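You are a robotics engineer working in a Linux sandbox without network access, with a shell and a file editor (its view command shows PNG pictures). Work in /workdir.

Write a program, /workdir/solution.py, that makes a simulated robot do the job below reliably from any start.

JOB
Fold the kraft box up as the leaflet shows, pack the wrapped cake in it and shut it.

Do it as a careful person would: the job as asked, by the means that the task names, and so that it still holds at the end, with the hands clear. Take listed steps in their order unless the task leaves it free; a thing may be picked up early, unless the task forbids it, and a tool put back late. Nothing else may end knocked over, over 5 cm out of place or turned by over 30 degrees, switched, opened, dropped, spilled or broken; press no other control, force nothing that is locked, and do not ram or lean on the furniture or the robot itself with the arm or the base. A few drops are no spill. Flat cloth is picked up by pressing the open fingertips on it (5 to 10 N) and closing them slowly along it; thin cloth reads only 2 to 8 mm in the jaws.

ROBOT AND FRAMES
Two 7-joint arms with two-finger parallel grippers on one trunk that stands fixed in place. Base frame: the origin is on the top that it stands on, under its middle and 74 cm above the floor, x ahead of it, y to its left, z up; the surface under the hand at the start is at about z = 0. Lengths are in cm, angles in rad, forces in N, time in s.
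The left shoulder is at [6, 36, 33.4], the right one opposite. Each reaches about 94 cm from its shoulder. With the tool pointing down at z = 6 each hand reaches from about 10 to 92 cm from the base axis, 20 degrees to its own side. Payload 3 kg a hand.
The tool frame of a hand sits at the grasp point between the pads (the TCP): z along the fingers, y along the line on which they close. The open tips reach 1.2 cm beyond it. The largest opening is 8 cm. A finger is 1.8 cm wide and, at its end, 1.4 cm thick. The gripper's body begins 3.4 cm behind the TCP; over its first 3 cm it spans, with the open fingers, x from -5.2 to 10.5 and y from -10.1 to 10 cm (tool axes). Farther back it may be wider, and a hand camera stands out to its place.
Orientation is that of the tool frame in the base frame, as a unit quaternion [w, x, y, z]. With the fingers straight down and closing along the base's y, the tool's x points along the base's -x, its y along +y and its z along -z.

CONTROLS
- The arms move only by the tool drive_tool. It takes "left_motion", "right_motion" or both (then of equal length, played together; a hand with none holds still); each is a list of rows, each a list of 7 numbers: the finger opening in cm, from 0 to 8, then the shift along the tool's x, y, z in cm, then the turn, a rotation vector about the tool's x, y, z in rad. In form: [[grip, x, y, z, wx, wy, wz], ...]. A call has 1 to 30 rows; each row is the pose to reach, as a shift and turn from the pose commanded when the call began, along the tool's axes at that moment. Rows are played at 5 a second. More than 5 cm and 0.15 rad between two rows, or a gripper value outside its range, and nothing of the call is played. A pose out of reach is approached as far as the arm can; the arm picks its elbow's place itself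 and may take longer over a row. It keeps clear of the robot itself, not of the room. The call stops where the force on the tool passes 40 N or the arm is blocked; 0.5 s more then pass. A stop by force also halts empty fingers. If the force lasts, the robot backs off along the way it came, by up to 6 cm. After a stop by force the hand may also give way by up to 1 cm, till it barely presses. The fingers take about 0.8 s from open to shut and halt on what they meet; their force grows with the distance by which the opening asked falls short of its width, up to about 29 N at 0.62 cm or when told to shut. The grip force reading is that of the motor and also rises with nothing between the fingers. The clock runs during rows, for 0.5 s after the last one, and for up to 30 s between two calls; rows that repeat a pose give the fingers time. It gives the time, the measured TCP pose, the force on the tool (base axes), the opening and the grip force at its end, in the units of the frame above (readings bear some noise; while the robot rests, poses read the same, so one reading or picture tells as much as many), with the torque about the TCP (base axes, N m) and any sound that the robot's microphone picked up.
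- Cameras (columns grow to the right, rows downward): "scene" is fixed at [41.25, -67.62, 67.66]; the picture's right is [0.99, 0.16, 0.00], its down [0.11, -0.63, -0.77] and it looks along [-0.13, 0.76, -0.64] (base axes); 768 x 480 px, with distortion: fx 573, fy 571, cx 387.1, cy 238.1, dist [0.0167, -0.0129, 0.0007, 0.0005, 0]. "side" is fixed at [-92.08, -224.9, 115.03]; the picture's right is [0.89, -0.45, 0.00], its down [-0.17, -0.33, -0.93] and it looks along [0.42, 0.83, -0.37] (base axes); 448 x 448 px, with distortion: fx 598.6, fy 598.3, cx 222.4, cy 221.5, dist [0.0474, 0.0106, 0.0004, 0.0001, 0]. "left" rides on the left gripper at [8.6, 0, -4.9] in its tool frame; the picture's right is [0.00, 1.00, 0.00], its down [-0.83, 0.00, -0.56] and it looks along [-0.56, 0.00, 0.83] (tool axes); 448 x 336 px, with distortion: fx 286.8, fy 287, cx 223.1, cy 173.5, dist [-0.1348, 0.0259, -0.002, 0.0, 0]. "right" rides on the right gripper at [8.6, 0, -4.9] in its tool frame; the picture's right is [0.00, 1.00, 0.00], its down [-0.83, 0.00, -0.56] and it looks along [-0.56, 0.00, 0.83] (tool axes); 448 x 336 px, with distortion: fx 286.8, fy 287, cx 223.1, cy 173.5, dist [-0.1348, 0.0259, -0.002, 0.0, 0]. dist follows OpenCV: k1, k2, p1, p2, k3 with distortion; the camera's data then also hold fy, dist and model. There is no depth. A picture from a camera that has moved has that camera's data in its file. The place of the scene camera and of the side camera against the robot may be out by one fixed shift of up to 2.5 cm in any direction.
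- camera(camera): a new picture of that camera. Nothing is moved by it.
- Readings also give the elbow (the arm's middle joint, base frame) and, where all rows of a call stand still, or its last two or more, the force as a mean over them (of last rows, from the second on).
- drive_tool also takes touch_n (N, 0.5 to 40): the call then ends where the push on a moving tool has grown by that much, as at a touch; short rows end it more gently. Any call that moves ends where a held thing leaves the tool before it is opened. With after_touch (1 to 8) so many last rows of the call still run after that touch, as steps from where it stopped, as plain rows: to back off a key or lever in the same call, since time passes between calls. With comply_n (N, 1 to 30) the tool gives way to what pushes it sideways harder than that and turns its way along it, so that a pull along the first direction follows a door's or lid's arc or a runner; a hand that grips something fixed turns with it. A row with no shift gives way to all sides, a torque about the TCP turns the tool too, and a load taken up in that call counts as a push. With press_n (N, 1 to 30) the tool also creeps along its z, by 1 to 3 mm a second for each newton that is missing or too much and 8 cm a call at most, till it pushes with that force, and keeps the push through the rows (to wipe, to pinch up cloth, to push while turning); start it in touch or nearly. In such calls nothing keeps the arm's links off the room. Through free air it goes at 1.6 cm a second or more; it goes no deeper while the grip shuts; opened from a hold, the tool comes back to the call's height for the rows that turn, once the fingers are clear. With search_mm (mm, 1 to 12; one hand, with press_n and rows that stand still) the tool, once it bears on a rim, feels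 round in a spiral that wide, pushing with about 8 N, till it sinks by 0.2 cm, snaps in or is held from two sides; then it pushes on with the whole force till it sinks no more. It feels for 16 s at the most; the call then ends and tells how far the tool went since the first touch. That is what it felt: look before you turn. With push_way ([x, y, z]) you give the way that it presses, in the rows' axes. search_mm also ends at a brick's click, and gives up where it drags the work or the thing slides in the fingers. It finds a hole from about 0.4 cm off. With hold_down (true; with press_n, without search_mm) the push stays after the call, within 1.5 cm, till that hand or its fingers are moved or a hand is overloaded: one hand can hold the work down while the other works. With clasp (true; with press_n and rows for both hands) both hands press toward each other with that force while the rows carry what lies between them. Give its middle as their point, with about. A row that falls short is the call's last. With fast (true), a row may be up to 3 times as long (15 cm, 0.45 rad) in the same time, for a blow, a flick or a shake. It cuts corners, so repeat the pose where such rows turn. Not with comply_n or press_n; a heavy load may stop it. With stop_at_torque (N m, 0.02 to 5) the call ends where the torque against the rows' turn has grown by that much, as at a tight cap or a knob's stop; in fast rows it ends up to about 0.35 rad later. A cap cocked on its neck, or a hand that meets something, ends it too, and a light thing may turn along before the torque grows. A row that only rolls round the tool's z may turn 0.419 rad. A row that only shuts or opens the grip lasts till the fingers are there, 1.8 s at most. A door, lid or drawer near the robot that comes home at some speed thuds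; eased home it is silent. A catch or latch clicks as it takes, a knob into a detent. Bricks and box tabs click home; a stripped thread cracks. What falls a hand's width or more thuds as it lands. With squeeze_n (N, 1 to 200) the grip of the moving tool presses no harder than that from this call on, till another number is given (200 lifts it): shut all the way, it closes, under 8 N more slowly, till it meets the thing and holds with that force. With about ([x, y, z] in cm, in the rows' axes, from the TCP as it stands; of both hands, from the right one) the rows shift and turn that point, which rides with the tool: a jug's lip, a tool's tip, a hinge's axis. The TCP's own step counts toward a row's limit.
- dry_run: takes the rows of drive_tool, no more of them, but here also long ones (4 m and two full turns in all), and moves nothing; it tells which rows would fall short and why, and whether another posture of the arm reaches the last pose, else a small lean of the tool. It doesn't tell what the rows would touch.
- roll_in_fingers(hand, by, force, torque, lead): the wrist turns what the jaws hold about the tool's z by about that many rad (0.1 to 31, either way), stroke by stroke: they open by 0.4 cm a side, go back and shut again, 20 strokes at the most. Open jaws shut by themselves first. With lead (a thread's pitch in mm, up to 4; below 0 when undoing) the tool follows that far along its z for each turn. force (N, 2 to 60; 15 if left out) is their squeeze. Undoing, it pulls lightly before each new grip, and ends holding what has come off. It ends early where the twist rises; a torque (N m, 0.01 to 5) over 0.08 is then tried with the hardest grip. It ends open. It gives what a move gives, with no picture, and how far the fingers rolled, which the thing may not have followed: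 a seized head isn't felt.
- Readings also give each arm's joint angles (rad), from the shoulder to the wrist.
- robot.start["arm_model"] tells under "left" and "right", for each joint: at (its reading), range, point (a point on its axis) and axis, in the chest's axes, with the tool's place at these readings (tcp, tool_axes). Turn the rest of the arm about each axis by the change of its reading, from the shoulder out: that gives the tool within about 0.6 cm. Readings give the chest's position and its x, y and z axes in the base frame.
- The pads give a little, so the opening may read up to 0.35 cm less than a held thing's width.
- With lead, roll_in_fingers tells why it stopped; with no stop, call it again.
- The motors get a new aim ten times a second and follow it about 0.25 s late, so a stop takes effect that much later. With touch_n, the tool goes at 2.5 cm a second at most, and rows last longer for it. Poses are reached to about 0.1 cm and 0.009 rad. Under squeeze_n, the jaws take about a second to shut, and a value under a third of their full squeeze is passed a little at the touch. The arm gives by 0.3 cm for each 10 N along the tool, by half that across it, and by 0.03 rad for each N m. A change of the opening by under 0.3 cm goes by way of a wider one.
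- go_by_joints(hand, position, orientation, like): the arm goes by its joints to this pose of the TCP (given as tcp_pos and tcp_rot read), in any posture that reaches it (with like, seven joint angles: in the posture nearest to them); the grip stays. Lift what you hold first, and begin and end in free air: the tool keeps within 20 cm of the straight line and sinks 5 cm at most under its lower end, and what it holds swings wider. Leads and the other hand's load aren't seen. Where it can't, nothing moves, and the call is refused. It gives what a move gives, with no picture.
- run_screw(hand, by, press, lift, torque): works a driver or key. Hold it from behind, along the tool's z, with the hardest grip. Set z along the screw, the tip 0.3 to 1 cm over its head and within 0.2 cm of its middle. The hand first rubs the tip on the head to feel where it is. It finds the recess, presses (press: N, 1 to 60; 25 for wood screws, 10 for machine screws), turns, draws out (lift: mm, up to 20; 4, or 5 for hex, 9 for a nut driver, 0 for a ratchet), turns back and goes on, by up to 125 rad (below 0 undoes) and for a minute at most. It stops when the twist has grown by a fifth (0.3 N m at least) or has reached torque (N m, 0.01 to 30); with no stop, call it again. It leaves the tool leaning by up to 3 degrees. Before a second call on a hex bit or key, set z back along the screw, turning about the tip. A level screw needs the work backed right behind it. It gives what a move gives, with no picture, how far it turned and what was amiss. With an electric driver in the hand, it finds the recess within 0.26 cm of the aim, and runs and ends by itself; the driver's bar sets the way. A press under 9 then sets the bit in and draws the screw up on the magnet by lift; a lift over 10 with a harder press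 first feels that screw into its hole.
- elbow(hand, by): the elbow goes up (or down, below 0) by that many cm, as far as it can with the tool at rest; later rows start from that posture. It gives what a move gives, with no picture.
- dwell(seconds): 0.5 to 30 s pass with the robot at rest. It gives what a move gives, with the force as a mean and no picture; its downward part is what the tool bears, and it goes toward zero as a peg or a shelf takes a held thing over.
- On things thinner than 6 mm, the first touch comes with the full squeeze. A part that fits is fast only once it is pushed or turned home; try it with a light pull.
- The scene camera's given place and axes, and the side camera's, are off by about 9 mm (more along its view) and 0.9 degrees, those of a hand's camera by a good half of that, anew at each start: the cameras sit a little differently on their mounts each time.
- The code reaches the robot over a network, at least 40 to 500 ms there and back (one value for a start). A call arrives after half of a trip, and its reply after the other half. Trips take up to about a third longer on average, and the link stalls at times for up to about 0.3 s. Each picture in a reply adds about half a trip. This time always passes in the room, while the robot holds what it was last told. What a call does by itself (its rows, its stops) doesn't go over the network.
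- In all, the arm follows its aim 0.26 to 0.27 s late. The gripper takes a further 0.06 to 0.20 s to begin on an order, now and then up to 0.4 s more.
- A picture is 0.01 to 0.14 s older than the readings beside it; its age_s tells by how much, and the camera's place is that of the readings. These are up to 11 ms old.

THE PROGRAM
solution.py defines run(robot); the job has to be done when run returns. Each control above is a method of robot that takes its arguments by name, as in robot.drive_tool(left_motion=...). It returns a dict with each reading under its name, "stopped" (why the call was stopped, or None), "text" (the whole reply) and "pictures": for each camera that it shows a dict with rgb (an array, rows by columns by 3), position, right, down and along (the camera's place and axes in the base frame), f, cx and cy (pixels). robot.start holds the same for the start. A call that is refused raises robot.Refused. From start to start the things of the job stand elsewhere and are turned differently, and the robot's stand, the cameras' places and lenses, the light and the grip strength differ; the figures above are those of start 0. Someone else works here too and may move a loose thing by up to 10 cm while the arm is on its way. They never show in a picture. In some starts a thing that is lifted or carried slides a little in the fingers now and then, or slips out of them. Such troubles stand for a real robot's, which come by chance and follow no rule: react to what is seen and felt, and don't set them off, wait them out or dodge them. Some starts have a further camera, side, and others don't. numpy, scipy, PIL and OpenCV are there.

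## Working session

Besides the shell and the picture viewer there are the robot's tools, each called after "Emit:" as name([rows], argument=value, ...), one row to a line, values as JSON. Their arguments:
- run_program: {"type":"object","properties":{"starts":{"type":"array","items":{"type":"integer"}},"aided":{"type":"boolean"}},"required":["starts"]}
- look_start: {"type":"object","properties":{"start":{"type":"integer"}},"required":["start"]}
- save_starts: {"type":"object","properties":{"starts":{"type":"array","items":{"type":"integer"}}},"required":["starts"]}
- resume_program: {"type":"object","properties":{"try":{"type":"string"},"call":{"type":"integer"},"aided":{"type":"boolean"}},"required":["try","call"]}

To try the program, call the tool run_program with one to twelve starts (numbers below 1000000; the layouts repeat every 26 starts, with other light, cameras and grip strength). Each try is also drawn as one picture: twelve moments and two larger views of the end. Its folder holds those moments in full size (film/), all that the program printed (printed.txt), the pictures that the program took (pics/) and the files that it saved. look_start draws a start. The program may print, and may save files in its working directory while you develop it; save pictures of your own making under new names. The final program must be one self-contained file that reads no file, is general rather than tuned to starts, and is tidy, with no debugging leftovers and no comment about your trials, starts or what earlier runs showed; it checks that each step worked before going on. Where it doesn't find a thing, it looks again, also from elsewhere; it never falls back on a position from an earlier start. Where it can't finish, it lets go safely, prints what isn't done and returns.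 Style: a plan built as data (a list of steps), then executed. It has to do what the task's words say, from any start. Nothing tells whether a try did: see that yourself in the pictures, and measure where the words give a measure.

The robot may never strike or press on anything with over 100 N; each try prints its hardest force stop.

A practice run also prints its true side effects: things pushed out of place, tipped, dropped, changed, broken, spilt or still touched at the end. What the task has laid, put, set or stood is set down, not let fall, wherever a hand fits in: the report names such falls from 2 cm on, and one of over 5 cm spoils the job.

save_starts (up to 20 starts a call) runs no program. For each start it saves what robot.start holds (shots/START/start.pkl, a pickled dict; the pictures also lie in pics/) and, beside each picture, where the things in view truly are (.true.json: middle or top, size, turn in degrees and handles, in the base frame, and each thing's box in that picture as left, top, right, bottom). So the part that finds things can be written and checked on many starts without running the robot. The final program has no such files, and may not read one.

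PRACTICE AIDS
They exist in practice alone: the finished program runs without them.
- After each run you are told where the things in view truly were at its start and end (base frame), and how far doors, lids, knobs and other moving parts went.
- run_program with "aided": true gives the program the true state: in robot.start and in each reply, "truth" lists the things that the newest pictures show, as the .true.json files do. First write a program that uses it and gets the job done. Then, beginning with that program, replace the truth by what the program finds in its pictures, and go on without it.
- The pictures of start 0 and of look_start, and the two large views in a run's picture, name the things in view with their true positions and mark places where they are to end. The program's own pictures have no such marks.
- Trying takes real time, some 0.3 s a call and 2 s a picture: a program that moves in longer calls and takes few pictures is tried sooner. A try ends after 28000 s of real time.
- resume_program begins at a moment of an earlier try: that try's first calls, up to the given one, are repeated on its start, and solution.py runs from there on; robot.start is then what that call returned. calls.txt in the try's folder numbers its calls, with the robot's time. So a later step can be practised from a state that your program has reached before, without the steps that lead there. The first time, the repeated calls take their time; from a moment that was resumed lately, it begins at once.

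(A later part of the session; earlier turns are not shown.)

```bash
cd /workdir && cat src/d_plan.py src/e_rig.py
```

```text
# ---------------------------------------------------------------- where and how to work

AMPLE, SCANT = 2.2, -0.5
SHELF_DEPTH, SHELF_HEIGHT = 24, 74
NUDGES = np.array([(0, 0, 0), (0, -1.3, 0), (0.7, -0.5, 0.02), (-0.7, -0.5, -0.02), (0, 0.5, 0)])
NO_CARD = cKDTree(-99 * UP[None])


def park_way(hand):
    return vec(32, 48 * SIDE[hand], 36), tool(-UP, -EU), 8


def grasps_in(state):
    """The ways to hold the box: by an upright flap that a hand can get at, else by pressing on it."""
    found = []
    for flap, ways in PINCHES.items():
        if state.get(flap, 0) > 35:
            points = card_points(state)
            found += [(flap, *way) for way in ways if hand_gap(pinch_path(state, (flap, *way))[0], points) > 0]
    return found or PRESSES


def can_slide(state, grasp):
    """The loaded box is too heavy to be led by its lid."""
    return grasp[0] == 'front' or 'cake' not in state


def key_frames(moves, first):
    """The pairs of hand poses that a fold passes through, the most different first; a parked hand is left out."""
    now, frames = dict(first), []
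    for _, paths, _ in moves:
        for ways in zip(*paths.values()):
            now.update(zip(paths, ways))
            frames.append(dict(now))
    marks = np.array([[np.r_[f[r][0], 12 * f[r][1].ravel()] if r in f else np.full(12, 99.0) for r in ('work', 'hold')]
                      for f in frames])
    chosen, far = [], norm(marks - marks[0], axis=-1).max(-1) % 200 + 1e3
    while far.max() > 2.5:
        chosen.append(far.argmax())
        far = np.minimum(far, norm(marks - marks[chosen[-1]], axis=-1).max(-1))
    return [frames[i] for i in chosen]


class Room:
    """What stands about on the table, and how much room that leaves to the card and the arms (cm)."""

    def __init__(self, low=(-44, -66), high=(58, 66), edges=None, things=()):
        """low, high: the walls; edges: the table's along x, once it has been seen; things: name -> (place, size)."""
        self.low, self.high, self.edges, self.things = vec(*low), vec(*high), edges, dict(things)
        self.parked = {h: posture(h, *park_way(h)[:2])[2] for h in SIDE}

    def without_cake(self):
        return Room(self.low, self.high, self.edges, {k: v for k, v in self.things.items() if k != 'cake'})

    def things_gap(self, P):
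        """Distance of points to the walls, a shelf along them and the things; an unseen table may bear tall things anywhere."""
        x, y = (np.minimum(P[..., i] - self.low[i], self.high[i] - P[..., i]) for i in (0, 1))
        d = np.minimum(np.minimum(x, y), np.maximum(x - SHELF_DEPTH, SHELF_HEIGHT - P[..., 2]))
        for name, (place, size) in self.things.items():
            d = np.minimum(d, block_gap(P, place, size, sloped=name == 'leaflet'))
        return d if self.edges else np.minimum(d, P[..., 2] - LEAFLET[2])

    def on_table(self, places, points):
        x = placed(places, points)[..., 0]
        return np.minimum(x.min(-1) - self.edges[0], self.edges[1] - x.max(-1))

    def card_room(self, places, points):
        room = np.empty(len(places))
        for i in range(0, len(places), 2000):
            P = placed(places[i:i + 2000], points)
            room[i:i + 2000] = np.minimum(self.things_gap(P).min(-1), body_gap(P[:, points[:, 2] > 0.5]).min(-1, initial=99) + 0.5)
        return 0.6 + 0.8 * room

    def clearance(self, hand, S):
        """Distance of an arm's spheres to the robot's body and the things."""
        return (np.minimum(body_gap(S, SIDE[hand]), self.things_gap(S)) - RADII)[..., :-2].min(-1)

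    def arm_room(self, hand, p, R):
        q, spare, S = posture(hand, p, R)
        return np.minimum(spare, self.clearance(hand, S)), S, q

    def frame_room(self, places, ways):
        """Room for hands whose waypoints are given in the box frame; a hand without one is parked."""
        room, spheres = np.full(len(places), np.inf), dict(self.parked)
        for hand, (p, R, _) in ways.items():
            mine, spheres[hand], _ = self.arm_room(hand, *posed(places, p, R))
            room = np.minimum(room, mine)
        live = room > -1
        left, right = (S[live] if S.ndim == 3 else S for S in spheres.values())
        room[live] = np.minimum(room[live], arm_gap(left, right, RADII + SWAY))
        return room

    def entry_room(self, places, state, hand, grasp):
        """Room for a hand on its way into a grasp."""
        first = press_way(*grasp) if grasp in PRESSES else pinch_path(state, grasp)[0]
        return np.minimum(*(self.arm_room(hand, *posed(places, *way[:2]))[0] for way in (first, backed(first, 7))))

    def exit_room(self, places, state):
        """Room for the best of the grasps by which the box could be moved on."""
        return np.max([np.minimum(self.frame_room(places, {hand: grasp_way(state, grasp)}),
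                                  self.entry_room(places, state, hand, grasp))
                       for hand, grasp in product(SIDE, grasps_in(state)) if can_slide(state, grasp)], 0)

    def fold_room(self, places, room, job, worker, state, least=SCANT):
        """Room for a fold at each place; room is what the card alone has there."""
        hands = {'work': worker, 'hold': OTHER[worker]}
        room = np.minimum.reduce([room, self.on_table(places, job['ground']),
                                  *(-self.on_table(places, point[None]) for point in job['void'])])
        for frame in key_frames(job['moves'], {'hold': grasp_way(state, job['grasp'])} if job['grasp'] else {}):
            live = np.flatnonzero(room > least)
            if len(live):
                ways = {hands[role]: way for role, way in frame.items()}
                room[live] = np.minimum(room[live], self.frame_room(places[live], ways))
        return room

    def rehearse(self, places, job, worker, state):
        """Room for a fold at each place, in the postures that the arms come into as they follow their tools."""
        hands, room = {'work': worker, 'hold': OTHER[worker]}, np.full(len(places), np.inf)
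        at, q, spheres = {}, {}, dict(self.parked)
        first = [move('enter', hold=grasp_way(state, job['grasp']))] if job['grasp'] else []
        for kind, paths, _ in first + job['moves']:
            for ways in zip(*paths.values()):
                for hand, way in zip(map(hands.get, paths), ways):
                    if kind in ('enter', 'travel'):
                        q[hand] = posture(hand, *posed(places, *way[:2]))[0]
                    else:
                        for p, R, _ in between(at[hand], way, strides(at[hand], way, 4, 0.2)):
                            q[hand] = follow(hand, q[hand], *posed(places, p, R))
                    at[hand], spheres[hand] = way, forward(hand, q[hand])[2]
                    room = np.minimum.reduce([room, spare_reach(q[hand]), self.clearance(hand, spheres[hand])])
                room = np.minimum(room, arm_gap(*spheres.values(), RADII + SWAY))
        return room

    def steady_room(self, places, job, worker, state):
        """The rehearsed room at each place; less where a small error in the place would cost much of it."""
        near = places[:, None] + NUDGES @ np.swapaxes(yawed(places[:, 2]), 1, 2)
        room = self.rehearse(near.reshape(-1, 3), job, worker, state).reshape(len(places), -1)
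        return (room + 1.4 * NUDGES.any(1)).min(1)

    def cake_access(self, places, points):
        """Room that the card leaves to a hand that is to pick the cake up."""
        if 'cake' not in self.things:
            return np.inf
        return 0.4 * (norm((placed(places, points) - self.things['cake'][0])[..., :2], axis=-1).min(-1) - 9)


def shortfall(room):
    return np.maximum(AMPLE - room, 0) ** 2


class Routes:
    """The cheapest ways to slide the card from its place to any other, with changes of grasp."""

    def __init__(self, room, place, state, held, shunned=()):
        """held: the present grasp; shunned: grasps and folds that have failed."""
        self.room, self.state, self.shunned, self.flat = room, state, shunned, grasps_in(state) == PRESSES
        self.points = card_points(state)
        self.grasps = list(product(SIDE, grasps_in(state)))
        self.least = min(0.3, self.card_room(place[None])[0] - 0.7)
        steps = np.arange(-4, 41, 2.0) + place[0] % 2, np.arange(-31, 31, 2.0) + (place[1] + 1) % 2
        grid = np.stack(np.meshgrid(*steps, place[2] + rad(np.arange(0, 10 if self.flat else 360, 10)), indexing='ij'), -1)
        self.places = grid.reshape(-1, 3)
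        self.start = np.argmin(norm(self.places - place, axis=1))
        self.places[self.start] = place
        n, card = len(self.places), self.card_room(self.places)
        live = np.flatnonzero(card > self.least)
        index = np.arange(n).reshape(grid.shape[:3])
        a = np.r_[index[1:].ravel(), index[:, 1:].ravel(), index.ravel()]
        b = np.r_[index[:-1].ravel(), index[:, :-1].ravel(), np.roll(index, 1, 2).ravel()]
        rows, columns, costs = [], [], []
        for k, grasp in enumerate(self.grasps, 1):
            arm = np.full(n, -np.inf)
            arm[live] = self.grasp_room(self.places[live], grasp)
            good, cost = arm > 0.3, 0.2 + 0.1 * shortfall(np.maximum(np.minimum(arm, card), -5))
            link, takes = good[a] & good[b] & can_slide(state, grasp[1]), np.flatnonzero(good)
            takes = takes[room.entry_room(self.places[takes], state, *grasp) > 0]
            rows += [k * n + a[link], takes]
            columns += [k * n + b[link], k * n + takes]
            costs += [(cost[a] + cost[b])[link] / 2, 3 + 5 * cost[takes] + 15 * shunned.count(grasp)]
        first = self.start + (n * self.layer(held) if held in self.grasps else 0)
        graph = sparse.csr_matrix((np.hstack([9, *costs]), (np.hstack([first, *rows]), np.hstack([self.start, *columns]))),
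                                  shape=(n * (len(self.grasps) + 1),) * 2)
        cost, self.before = dijkstra(graph, False, first, return_predecessors=True)
        self.cost = cost.reshape(-1, n)

    def card_room(self, places):
        ground = np.pad(rect(-3, 3, -3, 9 if self.flat else 3), ((0, 0), (0, 1)))
        return np.minimum(self.room.card_room(places, self.points), self.room.on_table(places, ground))

    def grasp_room(self, places, grasp):
        way = grasp_way(self.state, grasp[1])
        room = self.room.frame_room(places, {grasp[0]: way})
        return np.minimum(room, self.room.on_table(places, way[0][None]) - 4) if self.flat else room

    def layer(self, grasp):
        return 1 + self.grasps.index(grasp) if grasp else 0

    def legs(self, goal, grasp):
        """The way to a place as a list of (grasp, places), with needless corners cut."""
        n, nodes = len(self.places), [self.layer(grasp) * len(self.places) + goal]
        while self.before[nodes[-1]] >= 0:
            nodes.append(self.before[nodes[-1]])
        return [(self.grasps[k - 1], self.straightened(self.grasps[k - 1], self.places[[i % n for i in run]]))
                for k, run in groupby(nodes[::-1], lambda i: i // n) if k]

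    def straightened(self, grasp, places):
        def room(P):
            return np.minimum(self.card_room(P), self.grasp_room(P, grasp))

        places[:, 2] = np.unwrap(places[:, 2])
        had, path, i = np.minimum(room(places), AMPLE), [places[:1]], 0
        while i < len(places) - 1:
            for j in range(len(places) - 1, i, -1):
                line = np.linspace(places[i], places[j], 2 + int(norm((places[j] - places[i]) * [1, 1, 16]) / 1.5))[1:]
                if j == i + 1 or room(line).min() > had[i:j + 1].min() - 0.2:
                    break
            path.append(line)
            i = j
        return np.concatenate(path)


def choose(routes, jobs, reluctance=1, favoured=SIDE):
    """The variant of a fold, the working hand and the place that leave most room for least sliding about."""
    def price(live, spare):
        return np.where(spare > SCANT, effort[live] + 6 * shortfall(spare), np.inf)

    best, room, cards = (np.inf,), routes.room, {}
    reached = np.flatnonzero(np.isfinite(routes.cost).any(0))
    places = routes.places[reached]
    for job, worker in product(jobs, SIDE):
        key, grasp = repr(job['states']), (OTHER[worker], job['grasp']) if job['grasp'] else None
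        if grasp and grasp not in routes.grasps:
            continue
        if key not in cards:
            cards[key] = room.card_room(places, card_points(*job['states']))
            if 'cake' in job['after'] or routes.flat:
                cards[key] = np.minimum(cards[key], room.exit_room(places, {**routes.state, **job['after']}) - 1)
            if 'cake' in job['after']:
                cards[key] = np.minimum(cards[key], room.cake_access(places, routes.points))
        effort = reluctance * (routes.cost[routes.layer(grasp), reached] + 60 * (worker not in favoured))
        effort += 15 * routes.shunned.count((worker, job['choice']))
        live = np.flatnonzero(price(..., cards[key]) < best[0])
        if not len(live):
            continue
        spare = room.fold_room(places[live], cards[key][live], job, worker, routes.state)
        cost = price(live, spare)
        few = np.argsort(cost)[:min(60, (cost < best[0]).sum())]
        if len(few):
            live, spare = live[few], np.minimum(spare[few], room.steady_room(places[live[few]], job, worker, routes.state))
            cost = price(live, spare)
            if cost.min() < best[0]:
                best = cost.min(), job, worker, grasp, reached[live[cost.argmin()]], spare[cost.argmin()]
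    if len(best) == 1:
        raise Failed('there is no place with room for it')
    _, job, worker, grasp, goal, spare = best
    return job, worker, routes.legs(goal, grasp), spare


def detours(hand, ends, count, random):
    """Postures to pass through between two others: drawn back or up from either, and high over the way between."""
    share = np.r_[np.arange(count) % 2, random.random(count)][:, None]
    p, R, _ = forward(hand, ends[0] + share * (ends[1] - ends[0]))
    up = random.random((count, 1))
    p[:count] += random.uniform(2, 15, (count, 1)) * (up * UP - (1 - up) * R[:count, :, 2]) + random.normal(0, 1.5, (count, 3))
    p[count:] += random.normal(0, 10, (count, 3)) + 10 * UP
    R[count::2] = yawed(random.uniform(-np.pi, np.pi, len(R[count::2]))) @ tool(-UP, EU)
    q = np.r_[posture(hand, p, R)[0], ends[np.arange(count) % 2] + random.normal(0, 0.25, (count, 7))]
    return q[spare_reach(q) > 0]


def clear_way(hand, ends, gaps, random, direct=True):
    """Postures from one end to the other, joined by straight runs in joint space that keep clear of everything.

    gaps(q) gives the arm's distance to each kind of obstacle; close to an end it may be as small as it is there."""
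    def free(q):
        far = norm((q[:, None] - ends) * ARM_LEVER, axis=-1, keepdims=True)
        return (gaps(q) > np.minimum(want, (had - 0.2 + slope * far).min(1))).all(-1)

    had = gaps(ends)
    for want, slope, count in ((4, 0.2, 20), (2.5, 0.15, 30), (2, 0.1, 50), (1.2, 0.05, 80), (0.6, 0.02, 120)):
        stops = detours(hand, ends, count, random)
        nodes, checked = np.r_[ends, stops[free(stops)]], set()
        lengths = norm((nodes[:, None] - nodes) * ARM_LEVER, axis=-1) + 20
        lengths[0, 1] = lengths[1, 0] = lengths[0, 1] * direct
        for _ in range(5 * count):
            before, path = dijkstra(lengths, indices=1, return_predecessors=True)[1], [0]
            while before[path[-1]] >= 0:
                path.append(before[path[-1]])
            if len(path) == 1:
                break
            for i, j in zip(path, path[1:]):
                if (i, j) not in checked and not free(np.linspace(nodes[i], nodes[j], int(lengths[i, j] / 2))).all():
                    lengths[i, j] = lengths[j, i] = 0
                    break
                checked.add((i, j))
            else:
                return nodes[path]
    raise Blocked('there is no clear way for an arm')


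def doorstep(hand, q, gaps):
    """A posture with more room about it than q, from which the tool can be driven straight to where it is at q."""
    p, R, _ = forward(hand, q[None])
    ways = unit(np.array([way for way in product((-1, 0, 1), repeat=3) if any(way)]))
    Q, free, least, best = np.tile(q, (len(ways), 1)), True, np.minimum(gaps(q[None]), 2) - 0.2, (-np.inf, q)
    for distance in range(2, 13, 2):
        Q = follow(hand, Q, p + distance * ways, R)
        room, miss = gaps(Q), norm(forward(hand, Q)[0] - p - distance * ways, axis=1)
        free &= (room > least).all(1) & (spare_reach(Q) > 0) & (miss < 0.2)
        worth = np.where(free, np.minimum(room.min(1), 5) - 0.1 * distance, -np.inf)
        if worth.max() > best[0]:
            best = worth.max(), Q[worth.argmax()]
    return best[1]


def hops(hand, a, b):
    """Postures that cut a run in joint space into hops that take the tool little off the straight line."""
    p = forward(hand, np.linspace(a, b, 9))[0]
    if norm(p - np.linspace(p[0], p[-1], 9), axis=1).max() < 12 and p[:, 2].min() > p[[0, -1], 2].min() - 3.5:
        return [b]
    return hops(hand, a, (a + b) / 2) + hops(hand, (a + b) / 2, b)


def headroom(card, places):
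    """How far the card keeps off the space above the cake and the fingers beside it, at each of the cake's places."""
    return cKDTree(card.data[:, :2]).query(placed(places, ring(6, 6.3, 0))[..., :2])[0].min(-1) - 1.5


def cake_room(room, card, hand, places, grip):
    """Room for a hand that has a grip on the cake, at each of the cake's places."""
    way = cake_grip(*grip)
    spare = np.minimum(*(room.frame_room(places, {hand: w}) for w in (way, backed(way, 5))))
    body = way[0] + HAND[2:, :3] @ way[1].T
    near = (card.query(placed(places, body))[0] - HAND[2:, 3]).min(-1)
    return np.minimum(spare, np.minimum(near, (body[:, 2] - HAND[2:, 3]).min() + 0.5))


def best_grip(room, card, place, hands, slanted):
    """The grip that picks the cake up with most room; a slanted one will do only to shift it."""
    grips = product((0, 2, -2, 3.5, -3.5), BOTH, range(-36, 37, 9), (0, 20, -20)) if slanted else product([0], BOTH, [0], [0])
    options = []
    for hand, grip in product(hands, list(grips)):
        spare = cake_room(room, card, hand, place[None], grip)[0]
        options.append((6 * shortfall(spare) + grip[0] ** 2 / 3 + abs(grip[2]) / 20 + abs(grip[3]) / 8, spare, hand, grip))
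    return min(options)[1:]


def resting_place(room, card, place, first, grip, second):
    """A free place on the way to the box where one hand can set the cake down from a slanted grip and a hand can take it upright."""
    steps = np.arange(-30, 61, 2.5), np.arange(-80, 81, 2.5), place[2] + rad(np.arange(-180, 180, 20))
    places = np.stack(np.meshgrid(*steps), -1).reshape(-1, 3)
    rim = np.pad(around(rect(-4.2, 4.2, -6.3, 6.3), 4.2), ((0, 0), (0, 1)), constant_values=1)
    places = places[room.on_table(places, rim) > 2]
    P = placed(places, rim)
    free = np.minimum(np.minimum(room.things_gap(P), body_gap(P) - 2).min(-1), headroom(card, places))
    places, free = places[free > 1], free[free > 1]
    upright = np.maximum(*(cake_room(room, card, second, places, (0, flip)) for flip in BOTH))
    spare = np.minimum.reduce([free, upright - 1, cake_room(room, card, first, places, grip)])
    if spare.max(initial=-1) < 0:
        raise Failed('there is no free place to take a new grip on the cake')
    way = norm((places - place) * [1, 1, 8], axis=1) + 0.6 * card.query(places * [1, 1, 0])[0] + 150 * (places[:, 0] < 4)
    return places[np.argmin(6 * shortfall(spare) + 0.1 * way)]


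# ---------------------------------------------------------------- driving the robot

class Rig:
    """The robot's controls, with absolute waypoints in the base frame."""

    def __init__(self, robot):
        self.robot, self.last, self.clicks = robot, robot.start, 0
        self.aim = {hand: self.measured(hand) for hand in SIDE}

    def call(self, control, **arguments):
        try:
            reply = getattr(self.robot, control)(**arguments)
        except self.robot.Refused as refusal:
            DEBUG.log('   refused', control, str(refusal)[:200])
            raise Refused(str(refusal)) from None
        if 'left_tcp_pos' in reply:
            self.last = reply
        self.clicks += str(reply.get('heard', '')).count('click')
        DEBUG.reply(reply)
        return reply

    def reading(self, hand, name):
        return np.array(self.last[f'{hand}_{name}'], float)

    def measured(self, hand):
        R = Rotation.from_quat(np.roll(self.reading(hand, 'tcp_rot'), -1)).as_matrix()
        return self.reading(hand, 'tcp_pos'), R, float(np.clip(self.reading(hand, 'gripper_width'), 0, 8))

    def spheres(self, hand):
        return forward(hand, self.reading(hand, 'joint angles')[None])[2][0]

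    def resync(self, hand):
        """Count further moves from where the hand really is."""
        self.aim[hand] = *self.measured(hand)[:2], self.aim[hand][2]

    def play(self, paths, step=4.0, **options):
        """Move hands through waypoints; tells whether they came to the end."""
        rows, at = {hand: [] for hand in paths}, {hand: self.aim[hand] for hand in paths}
        for ways in zip(*paths.values()):
            count = max(strides(at[hand], way, step) for hand, way in zip(paths, ways))
            for hand, way in zip(paths, ways):
                rows[hand] += between(at[hand], way, count)
                at[hand] = way
        done = 0
        while done < len(rows[hand]):
            motions, part = {}, {hand: rows[hand][done:done + 30] for hand in paths}
            for hand in paths:
                p0, R0, _ = self.aim[hand]
                motions[hand + '_motion'] = [np.r_[np.clip(g, 0, 8), R0.T @ (p - p0), rotvec(R0.T @ R)].tolist()
                                             for p, R, g in part[hand]]
            reply = self.call('drive_tool', **motions, **options)
            self.aim.update({hand: part[hand][-1] for hand in paths})
            DEBUG.motion(self, motions, options)
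            miss = max(norm(self.measured(hand)[0] - self.aim[hand][0]) for hand in paths)
            if not reply['stopped'] and ('out of reach' not in reply['text'] or miss < 0.3):
                done += 30
                continue
            for hand in paths:
                self.resync(hand)
            slipped = re.search(r'row (\d+).*left the tool', reply['stopped'] or '')
            if not slipped:
                return False
            rest = {hand: rows[hand][done + int(slipped[1]) - 1:] for hand in paths}
            return self.play(rest, step, **options)
        return True

    def go(self, paths, **options):
        if not self.play(paths, **options):
            raise Failed('a hand was stopped on its way')

    def settle(self, hand, way):
        """Reach a waypoint in free air as exactly as the readings allow."""
        for _ in range(3):
            self.resync(hand)
            self.go({hand: [way, way]})
            miss = abs(self.measured(hand)[0] - way[0])
            if miss.max() < 0.05 and miss[2] < 0.025:
                break
        self.resync(hand)

    def jump(self, hand, q):
        """Go to a posture by the joints."""
        p, R, _ = forward(hand, q[None])
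        reply = self.call('go_by_joints', hand=hand, position=p[0].tolist(), like=q.tolist(),
                          orientation=np.roll(Rotation.from_matrix(R[0]).as_quat(), 1).tolist())
        self.resync(hand)
        if reply['stopped']:
            raise Failed('an arm was stopped on its way')

    def mend_posture(self, hand):
        """Bring the elbow back to where the plans take it to be, in steps that leave the tool in its place."""
        p, R, _ = self.aim[hand]
        (goal, spare, spheres), q = posture(hand, p, R), self.reading(hand, 'joint angles')
        bow = norm(forward(hand, np.array([q + goal]) / 2)[0] - p)
        if spare > 0 and bow < 5 and norm(spheres - self.spheres(hand), axis=1).max() > 2:
            DEBUG.log('   mend %.1f bow %.1f' % (norm(spheres - self.spheres(hand), axis=1).max(), bow), (goal - q).round(2))
            with suppress(Refused):
                for stop in follow(hand, np.linspace(q, goal, 2 + int(np.sqrt(bow / 0.35)))[1:], p, R):
                    self.jump(hand, stop)
```

```bash
cd /workdir && sed -n 1,330p src/g_run.py
```

```text
# ---------------------------------------------------------------- doing the job

class Job:
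    """The state of the work: the room, the box's place and creases, and what the hands hold."""

    def __init__(self, robot):
        self.rig, self.cameras = Rig(robot), {hand: Camera() for hand in SIDE}
        self.room, self.state = Room(), {}
        self.place = self.anchor = None  # where the box was seen, and where the hand that holds it takes it to be
        self.cake = None  # where the cake was seen
        self.held = self.carrying = None  # (hand, grasp) on the box, and (hand, grip) on the cake
        self.attempt, self.mishaps, self.shunned = None, (), []  # what is being tried, how it may end, what has failed
        self.random = np.random.default_rng(0)

    def world(self, way, place=None):
        return *posed(self.place if place is None else place, *way[:2]), way[2]

    def bound(self, state):
        """The creases that the hand on the box sets."""
        return while_held(state, self.held[1][0]) if self.held and self.held[1] not in PRESSES else {}

    def angles(self, changes=()):
        state = {**self.state, **dict(changes)}
        return {**state, **self.bound(state)}

    def card(self, *changes):
        """Points on the card as it is, and as it may be."""
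        points = card_points(self.state, *map(self.angles, [{}, *changes]))
        return NO_CARD if self.place is None else cKDTree(placed(self.place, points))

    def arms(self):
        return {hand: self.rig.spheres(hand) for hand in SIDE}

    def free_hands(self):
        return [hand for hand in SIDE if hand != (self.held or self.carrying or [None])[0]]

    def check_grip(self, hand, what, least=0.08):
        if self.rig.measured(hand)[2] < least:
            raise Failed(f'{what} is not between the fingers')

    # ---- free moves

    def gaps(self, hand, card, q):
        """For rows of joint angles: an arm's distance to the robot, the things, the card, the table and the other arm,
        and how far the cake is from being tipped."""
        (p, R, S), radii = forward(hand, q), RADII.copy()
        if loaded := bool(self.carrying) and self.carrying[0] == hand:
            ends, radii[:2] = [(4.5 * s, 0, CAKE_GRIP - 2.5) for s in BOTH], 3.2
        else:
            ends, radii[:2] = [(0, s * (self.rig.aim[hand][2] / 2 + 0.7), -0.6) for s in BOTH], 1.9
        S[:, :2] = p[:, None] + np.array(ends) @ np.swapaxes(R, 1, 2)
        kinds = body_gap(S, SIDE[hand]), self.room.things_gap(S), card.query(S)[0] - 0.5, S[..., 2]
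        other, level = arm_gap(S, self.rig.spheres(OTHER[hand])) - 1, 12 - 30 * loaded * (1 + R[:, 2, 2])
        return np.stack([*((d - radii)[:, :-2].min(-1) for d in kinds), other, level], -1)

    def travel(self, hand, way):
        """Bring a free hand to a waypoint in the base frame, clear of everything; into a tight place it goes in a straight line."""
        gaps, goal = partial(self.gaps, hand, self.card()), posture(hand, *way[:2])[0]
        for n in range(4):
            tight = n % 2 or gaps(goal[None])[0, 0] < 2
            ends = np.array([self.rig.reading(hand, 'joint angles'), doorstep(hand, goal, gaps) if tight else goal])
            stops = clear_way(hand, ends, gaps, self.random, direct=n < 2)
            DEBUG.log('   travel', hand, len(stops) - 2, gaps(ends).round(1).tolist(), 'tight' * bool(tight))
            with suppress(Refused):
                for q in [q for a, b in zip(stops, stops[1:]) for q in hops(hand, a, b)]:
                    self.rig.jump(hand, q)
                if tight or abs(self.rig.aim[hand][2] - way[2]) > 0.01:
                    self.rig.go({hand: [way]}, step=2)
                return
        raise Blocked('the robot refuses the way for an arm')

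    def park(self, *hands):
        for hand in sorted(hands, key=lambda hand: -self.rig.aim[hand][0][2]):
            way = park_way(hand)
            if norm(self.rig.measured(hand)[0] - way[0]) > 1:
                self.travel(hand, (*way[:2], self.rig.aim[hand][2]))

    # ---- looking

    def snap(self, hand):
        picture = self.rig.call('camera', camera=hand)['pictures'][hand]
        DEBUG.view(self, hand, picture)
        fingers = [finger_spheres(*self.rig.measured(h)) for h in SIDE]
        return View(self.cameras[hand], picture, np.concatenate([blockers(self.arms(), hand), *fingers]))

    def look(self, hands, points, distances=(28, 36), earlier=()):
        """Take a picture from where a hand sees most of the points, from a new side and without a long way."""
        arms, card, options = self.arms(), self.card(), []
        p, R = map(np.array, zip(*viewpoints(points.mean(0), distances)))
        for hand in hands:
            room, S, q = self.room.arm_room(hand, p, R)
            beside = arm_gap(S, arms[OTHER[hand]], RADII + SWAY) - 4 * bool(self.held)
            room = np.minimum.reduce([room, beside, (card.query(S)[0] - RADII).min(-1) - 1])
            way = norm(q - self.rig.reading(hand, 'joint angles'), axis=1)
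            for i in np.flatnonzero(room > 2):
                seen = in_sight(p[i], R[i], points, blockers({**arms, hand: S[i]}, hand)).mean()
                novel = min([norm(rotvec(view.axes.T @ R[i] @ LENS)) for view in earlier], default=0)
                far = norm(p[i] - points.mean(0))
                options.append((seen - 0.03 * way[i] - 0.004 * far + 0.25 * min(novel, 1.6) - 0.5 * (p[i, 0] < 6), hand, i))
        for _, hand, i in sorted(options, reverse=True)[:12:4]:
            with suppress(Blocked):
                self.travel(hand, (p[i], R[i], 8))
                return self.snap(hand)
        if max(distances) < 70:
            return self.look(hands, points, [distance + 14 for distance in distances], earlier)
        raise Blocked('there is no free place to look from')

    def leave_start(self):
        """Lift the hands over anything that may stand on the table, and draw them in."""
        S = np.concatenate(list(self.arms().values()))[:, :2]
        self.room = Room(np.minimum(self.room.low, S.min(0) - 6), np.maximum(self.room.high, S.max(0) + 6))
        self.rig.go({hand: [(vec(*p[:2], max(p[2], 32)), R, 8)] for hand, (p, R, _) in self.rig.aim.items()})
        for hand in sorted(SIDE, key=lambda hand: norm(self.rig.aim[hand][0] - park_way(hand)[0])):
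            self.park(hand)
        self.room = Room()

    def survey(self):
        """Look over the whole table, and find the blank, the things and the walls."""
        self.leave_start()
        patch = np.array([(x, y, 0) for x in range(-20, 21, 8) for y in range(-20, 21, 8)])
        strip = np.array([(x, y, 0) for x in range(0, 25, 2) for y in range(-64, 65, 2)])
        seen = {}
        for _ in range(3):
            DEBUG.tag = 'survey'
            for hand, s in SIDE.items():
                for centre in ((50, 14 * s, 6), (14, 62 * s, 0), (18, 14 * s, 0), (-22, 14 * s, 6)):
                    seen[centre] = self.look([hand], patch + centre, (34, 42, 52, 65), [seen[centre]] if centre in seen else [])
                self.park(hand)
                self.cameras[hand].learn_table([view for view in seen.values() if view.camera is self.cameras[hand]], strip)
            views = list(seen.values())
            place, sure = search(views, card_pattern({}), vec(12, 0, 0), (24, 36, np.pi), (3, 3, rad(12)))
            blank = placed(place, card_pattern({})[0])
            if sure > 0.45 and (room := map_room(views, blank)):
                self.room, self.place = room, place
                self.calibrate()
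                self.room = map_room(views, blank) or room
                self.cake = self.room.things['cake'][0]
                DEBUG.room(self)
                return
        raise Failed('the blank, the tray and the leaflet were not all found')

    def calibrate(self):
        """Look at the blank from three sides with each hand, to learn how the cameras sit."""
        DEBUG.tag = 'calib'
        for _ in range(3):
            views = []
            for hand in SIDE:
                for n, distances in enumerate(((34, 42), (28, 36), (22, 28))):
                    views.append(self.look([hand], placed(self.place, card_points({})), distances, views[len(views) - n:]))
                self.park(hand)
            place = search(views[3:], card_pattern({}), self.place, (14, 14, 0.7), (2, 2, rad(8)))[0]
            self.place, agreement = calibrate(views, list(self.cameras.values()), place)
            DEBUG.judge(self, 'calib', dict(agreement=agreement))
            if agreement > 0.8:
                return
        raise Failed('the blank was not seen clearly')

    def find_box(self, outcomes=({},), hands=None, trust=0.04):
        """Look at the box until its model fits, and give that of the outcomes which it shows; the first is expected."""
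        def nearest(found):
            return np.argmin([sum(abs(a - angles.get(name, 0)) for name, a in found['angles'].items()) for angles in rivals])

        DEBUG.tag = 'find'
        rivals = [self.angles(outcome) for outcome in outcomes]
        points, views = placed(self.place, card_points(*rivals)), []
        for distances, lead in (((28, 36, 48), 0.1), ((28, 36, 48), 0.06), ((42, 52), 0), ((45, 55, 65), 0)):
            views = [*views[-1:], self.look(hands or self.free_hands(), points, distances, views)]
            fits = [fit_box(views, self.place, angles) for angles in rivals]
            if max(found['agreement'] for found in fits) < 0.8:
                fits += [fit_box(views, search(views, card_pattern(angles), self.place, (14, 14, 0.7), (2, 2, rad(8)))[0], angles)
                         for angles in rivals]
            for found in fits[::len(rivals)]:
                found['score'] += trust
            best = max(fits, key=lambda found: found['score'])
            DEBUG.fits(self, fits, best)
            clear = all(found['score'] <= best['score'] - lead for found in fits if nearest(found) != nearest(best))
            if clear and best['agreement'] > 0.65 and best['spread'] < 0.6:
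                self.state.update(outcome := outcomes[nearest(best)])
                self.adopt(best)
                return outcome
        raise Failed('the box was not seen clearly')

    def adopt(self, found):
        """Take over the place of a fit, and the angles of the free flaps that are yet to be grasped."""
        self.place = found['place']
        for name, angle in self.state.items():
            if name in ('front', 'back', 'lid', 'tuck') and name not in self.bound(self.state):
                self.state[name] = round(found['angles'][name])
            elif name[0] in ('front ear', 'back ear') and angle < 65:
                self.state[name] = min(round(found['angles'][name]), 64)
        DEBUG.judge(self, DEBUG.tag, found)

    def approach(self, hand, way):
        """Bring a hand to a waypoint in the box frame, and make sure that the box is still where it was seen."""
        self.travel(hand, self.world(way))
        DEBUG.tag = 'glance'
        before, found = self.place, fit_box([self.snap(hand)], self.place, self.angles(), (0.5, 0.5, 0.02))
        DEBUG.fits(self, [found], found)
        if found['agreement'] > 0.7:
            return self.adopt(found)
        self.find_box(hands=[hand])
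        if apart(self.place, before) > 2:
            raise Failed('the box has been moved')
        self.travel(hand, self.world(way))

    def in_box(self, place):
        return block_gap(place * [1, 1, 0], self.place, 2 * vec(HALF_U, HALF_V, 1)) < 0

    def floor(self, place):
        """The height of what the cake would stand on at a place."""
        return CARD if self.in_box(place) else TRAY_FLOOR * (block_gap(place * [1, 1, 0], *self.room.things['tray']) < 0)

    def note_cake(self, place):
        self.cake, self.room = place, self.room.without_cake()
        if not self.in_box(place):
            self.room.things['cake'] = place, CAKE + self.floor(place) * UP

    def spot_cake(self, view, near):
        """Note where a picture shows the tray, and the cake near a place; tells whether it shows the cake."""
        tray = find_tray([view], self.room.things['tray'][0], (15, 15), 0.6)
        if tray is not None:
            self.room.things['tray'] = tray, TRAY
        guesses = near, self.room.things['tray'][0], search([view], CAKE_PATTERN, near, (24, 24, np.pi / 2), (1.5, 1.5, rad(15)))[0]
        agreement, place = max((fit_cake([view], guess, self.floor(guess)) for guess in guesses), key=lambda found: found[0])
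        DEBUG.cake(place, agreement)
        if agreement > 0.55 and 'cake' not in self.state:
            self.note_cake(place)
        return agreement > 0.55

    def find_cake(self):
        """Look for the cake where it was last, in the box, on the way between and on its tray."""
        DEBUG.tag = 'cake'
        places = self.cake, self.place + np.pi / 2 * UP, (self.cake + self.place) / 2, self.room.things['tray'][0]
        for distances, place in product(((26, 34, 45), (36, 45), (55, 65)), places):
            with suppress(Blocked):
                if self.spot_cake(self.look(self.free_hands(), placed(place, ring(8, 11, 3)), distances), place):
                    return
        raise Failed('the cake was not found')

    def tray_moved(self, places):
        """Look at the tray if a shift of it could get in the way of work at the places."""
        DEBUG.tag = 'tray'
        before = self.room.things['tray'][0]
        if block_gap(placed(places, card_points(self.state)), before, TRAY).min() < 18:
            with suppress(Blocked):
                self.spot_cake(self.look(self.free_hands(), placed(before, ring(12, 15, 0)), (36, 50, 65)), before)
        return norm((self.room.things['tray'][0] - before)[:2]) > 2

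    # ---- holding and sliding the box

    def press(self, hand, way, force, stay=True):
        self.rig.go({hand: [shifted(way, 0.7 * UP)]})
        self.rig.resync(hand)
        self.rig.play({hand: [shifted(way, -0.4 * UP)]}, step=0.2, touch_n=4)
        self.bear(hand, force, stay, 1)

    def bear(self, hand, force, stay=True, rows=8):
        down = (self.rig.aim[hand][1].T @ -UP).tolist()
        self.rig.play({hand: [self.rig.aim[hand]] * rows}, press_n=force, push_way=down, hold_down=stay)
        self.rig.resync(hand)

    def take(self, hand, grasp):
        """Press on the flat blank, or pinch a flap: softly at first, then set it upright and squeeze."""
        self.attempt = hand, grasp
        wide = 0 if grasp in PRESSES else 3 if grasp[0] == 'front' and 'cake' in self.state else 5
        first = press_way(*grasp) if grasp in PRESSES else pinch_path(self.state, grasp)[0]
        self.approach(hand, backed(first, 7, wide))
        self.held, self.anchor = (hand, grasp), self.place
        if grasp in PRESSES:
            return self.press(hand, self.world(first), 7, stay=False)
        first, *path = map(self.world, pinch_path(self.state, grasp))
        self.rig.go({hand: [shifted(first, 0, wide)]}, touch_n=12)
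        self.rig.go({hand: [first]}, squeeze_n=4)
        DEBUG.state(self, 'take1', hand)
        self.check_grip(hand, 'the flap')
        self.rig.go({hand: path}, step=1)
        self.rig.settle(hand, path[-1])
        self.rig.go({hand: path[-1:]}, squeeze_n=200)
        DEBUG.state(self, 'take3', hand)
        self.check_grip(hand, 'the flap')

    def release(self):
        """Lean a pinched flap back to where it rests, and draw the hand off."""
        if self.held:
            (hand, grasp), self.held = self.held, None
            if grasp not in PRESSES:
                path = [self.world(way, self.anchor) for way in pinch_path(self.state, grasp)[:0:-1]]
                self.rig.go({hand: path + [shifted(path[-1], 0, 2 if 'cake' in self.state else 4)] * 3}, squeeze_n=200)
            self.rig.go({hand: [backed(self.rig.aim[hand], 7)]})

    def slide(self, hand, grasp, places):
        """Take the box if it is not held like that yet, and lead it through the places."""
        if self.held and self.held != (hand, grasp):
            self.release()
            self.find_box()
            if apart(self.place, places[0]) > 4:
                return False
        if not self.held or len(places) > 1:
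            self.park(OTHER[hand])
        if not self.held:
            self.take(hand, grasp)
        way = grasp_way(self.state, grasp)
        if grasp in PRESSES and len(places) > 1:
            way = shifted(way, (self.rig.aim[hand][0][2] - way[0][2]) * UP)
            path = [self.world(way, self.anchor + 1.15 * (place - places[0])) for place in places[1:]]
            self.place = places[-1]
            self.rig.go({hand: path}, step=0.8, press_n=7, push_way=(path[0][1].T @ -UP).tolist())
            self.rig.resync(hand)
            self.release()
            return False
        for k in range(1, len(places), 8):
            self.rig.go({hand: [self.world(way, place) for place in places[k:k + 8]]})
            self.check_grip(hand, 'the flap')
            self.place = self.anchor = places[k:k + 8][-1]
            self.rig.mend_posture(hand)
        DEBUG.state(self, 'slid')
        return True

    def arrange(self, build, choices, favoured=SIDE):
        """Slide the box to where a variant of a fold can be done, and take the hold that it needs."""
        for n in range(9):
            routes = Routes(self.room, self.place, self.state, self.held, self.shunned)
            job, worker, legs, spare = choose(routes, variants(build, self.state, *choices), 1 + n * n / 2, favoured)
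            DEBUG.log('==', worker, job['choice'], 'spare %.1f' % spare, [(g, (p[-1] * [1, 1, 57.3]).round()) for g, p in legs])
            if n == 0 and self.tray_moved(np.concatenate([self.place[None], *(places for _, places in legs)])):
                continue
            hold = (OTHER[worker], job['grasp']) if job['grasp'] else None
            legs = [(grasp, places) for grasp, places in legs if len(places) > 1]
```

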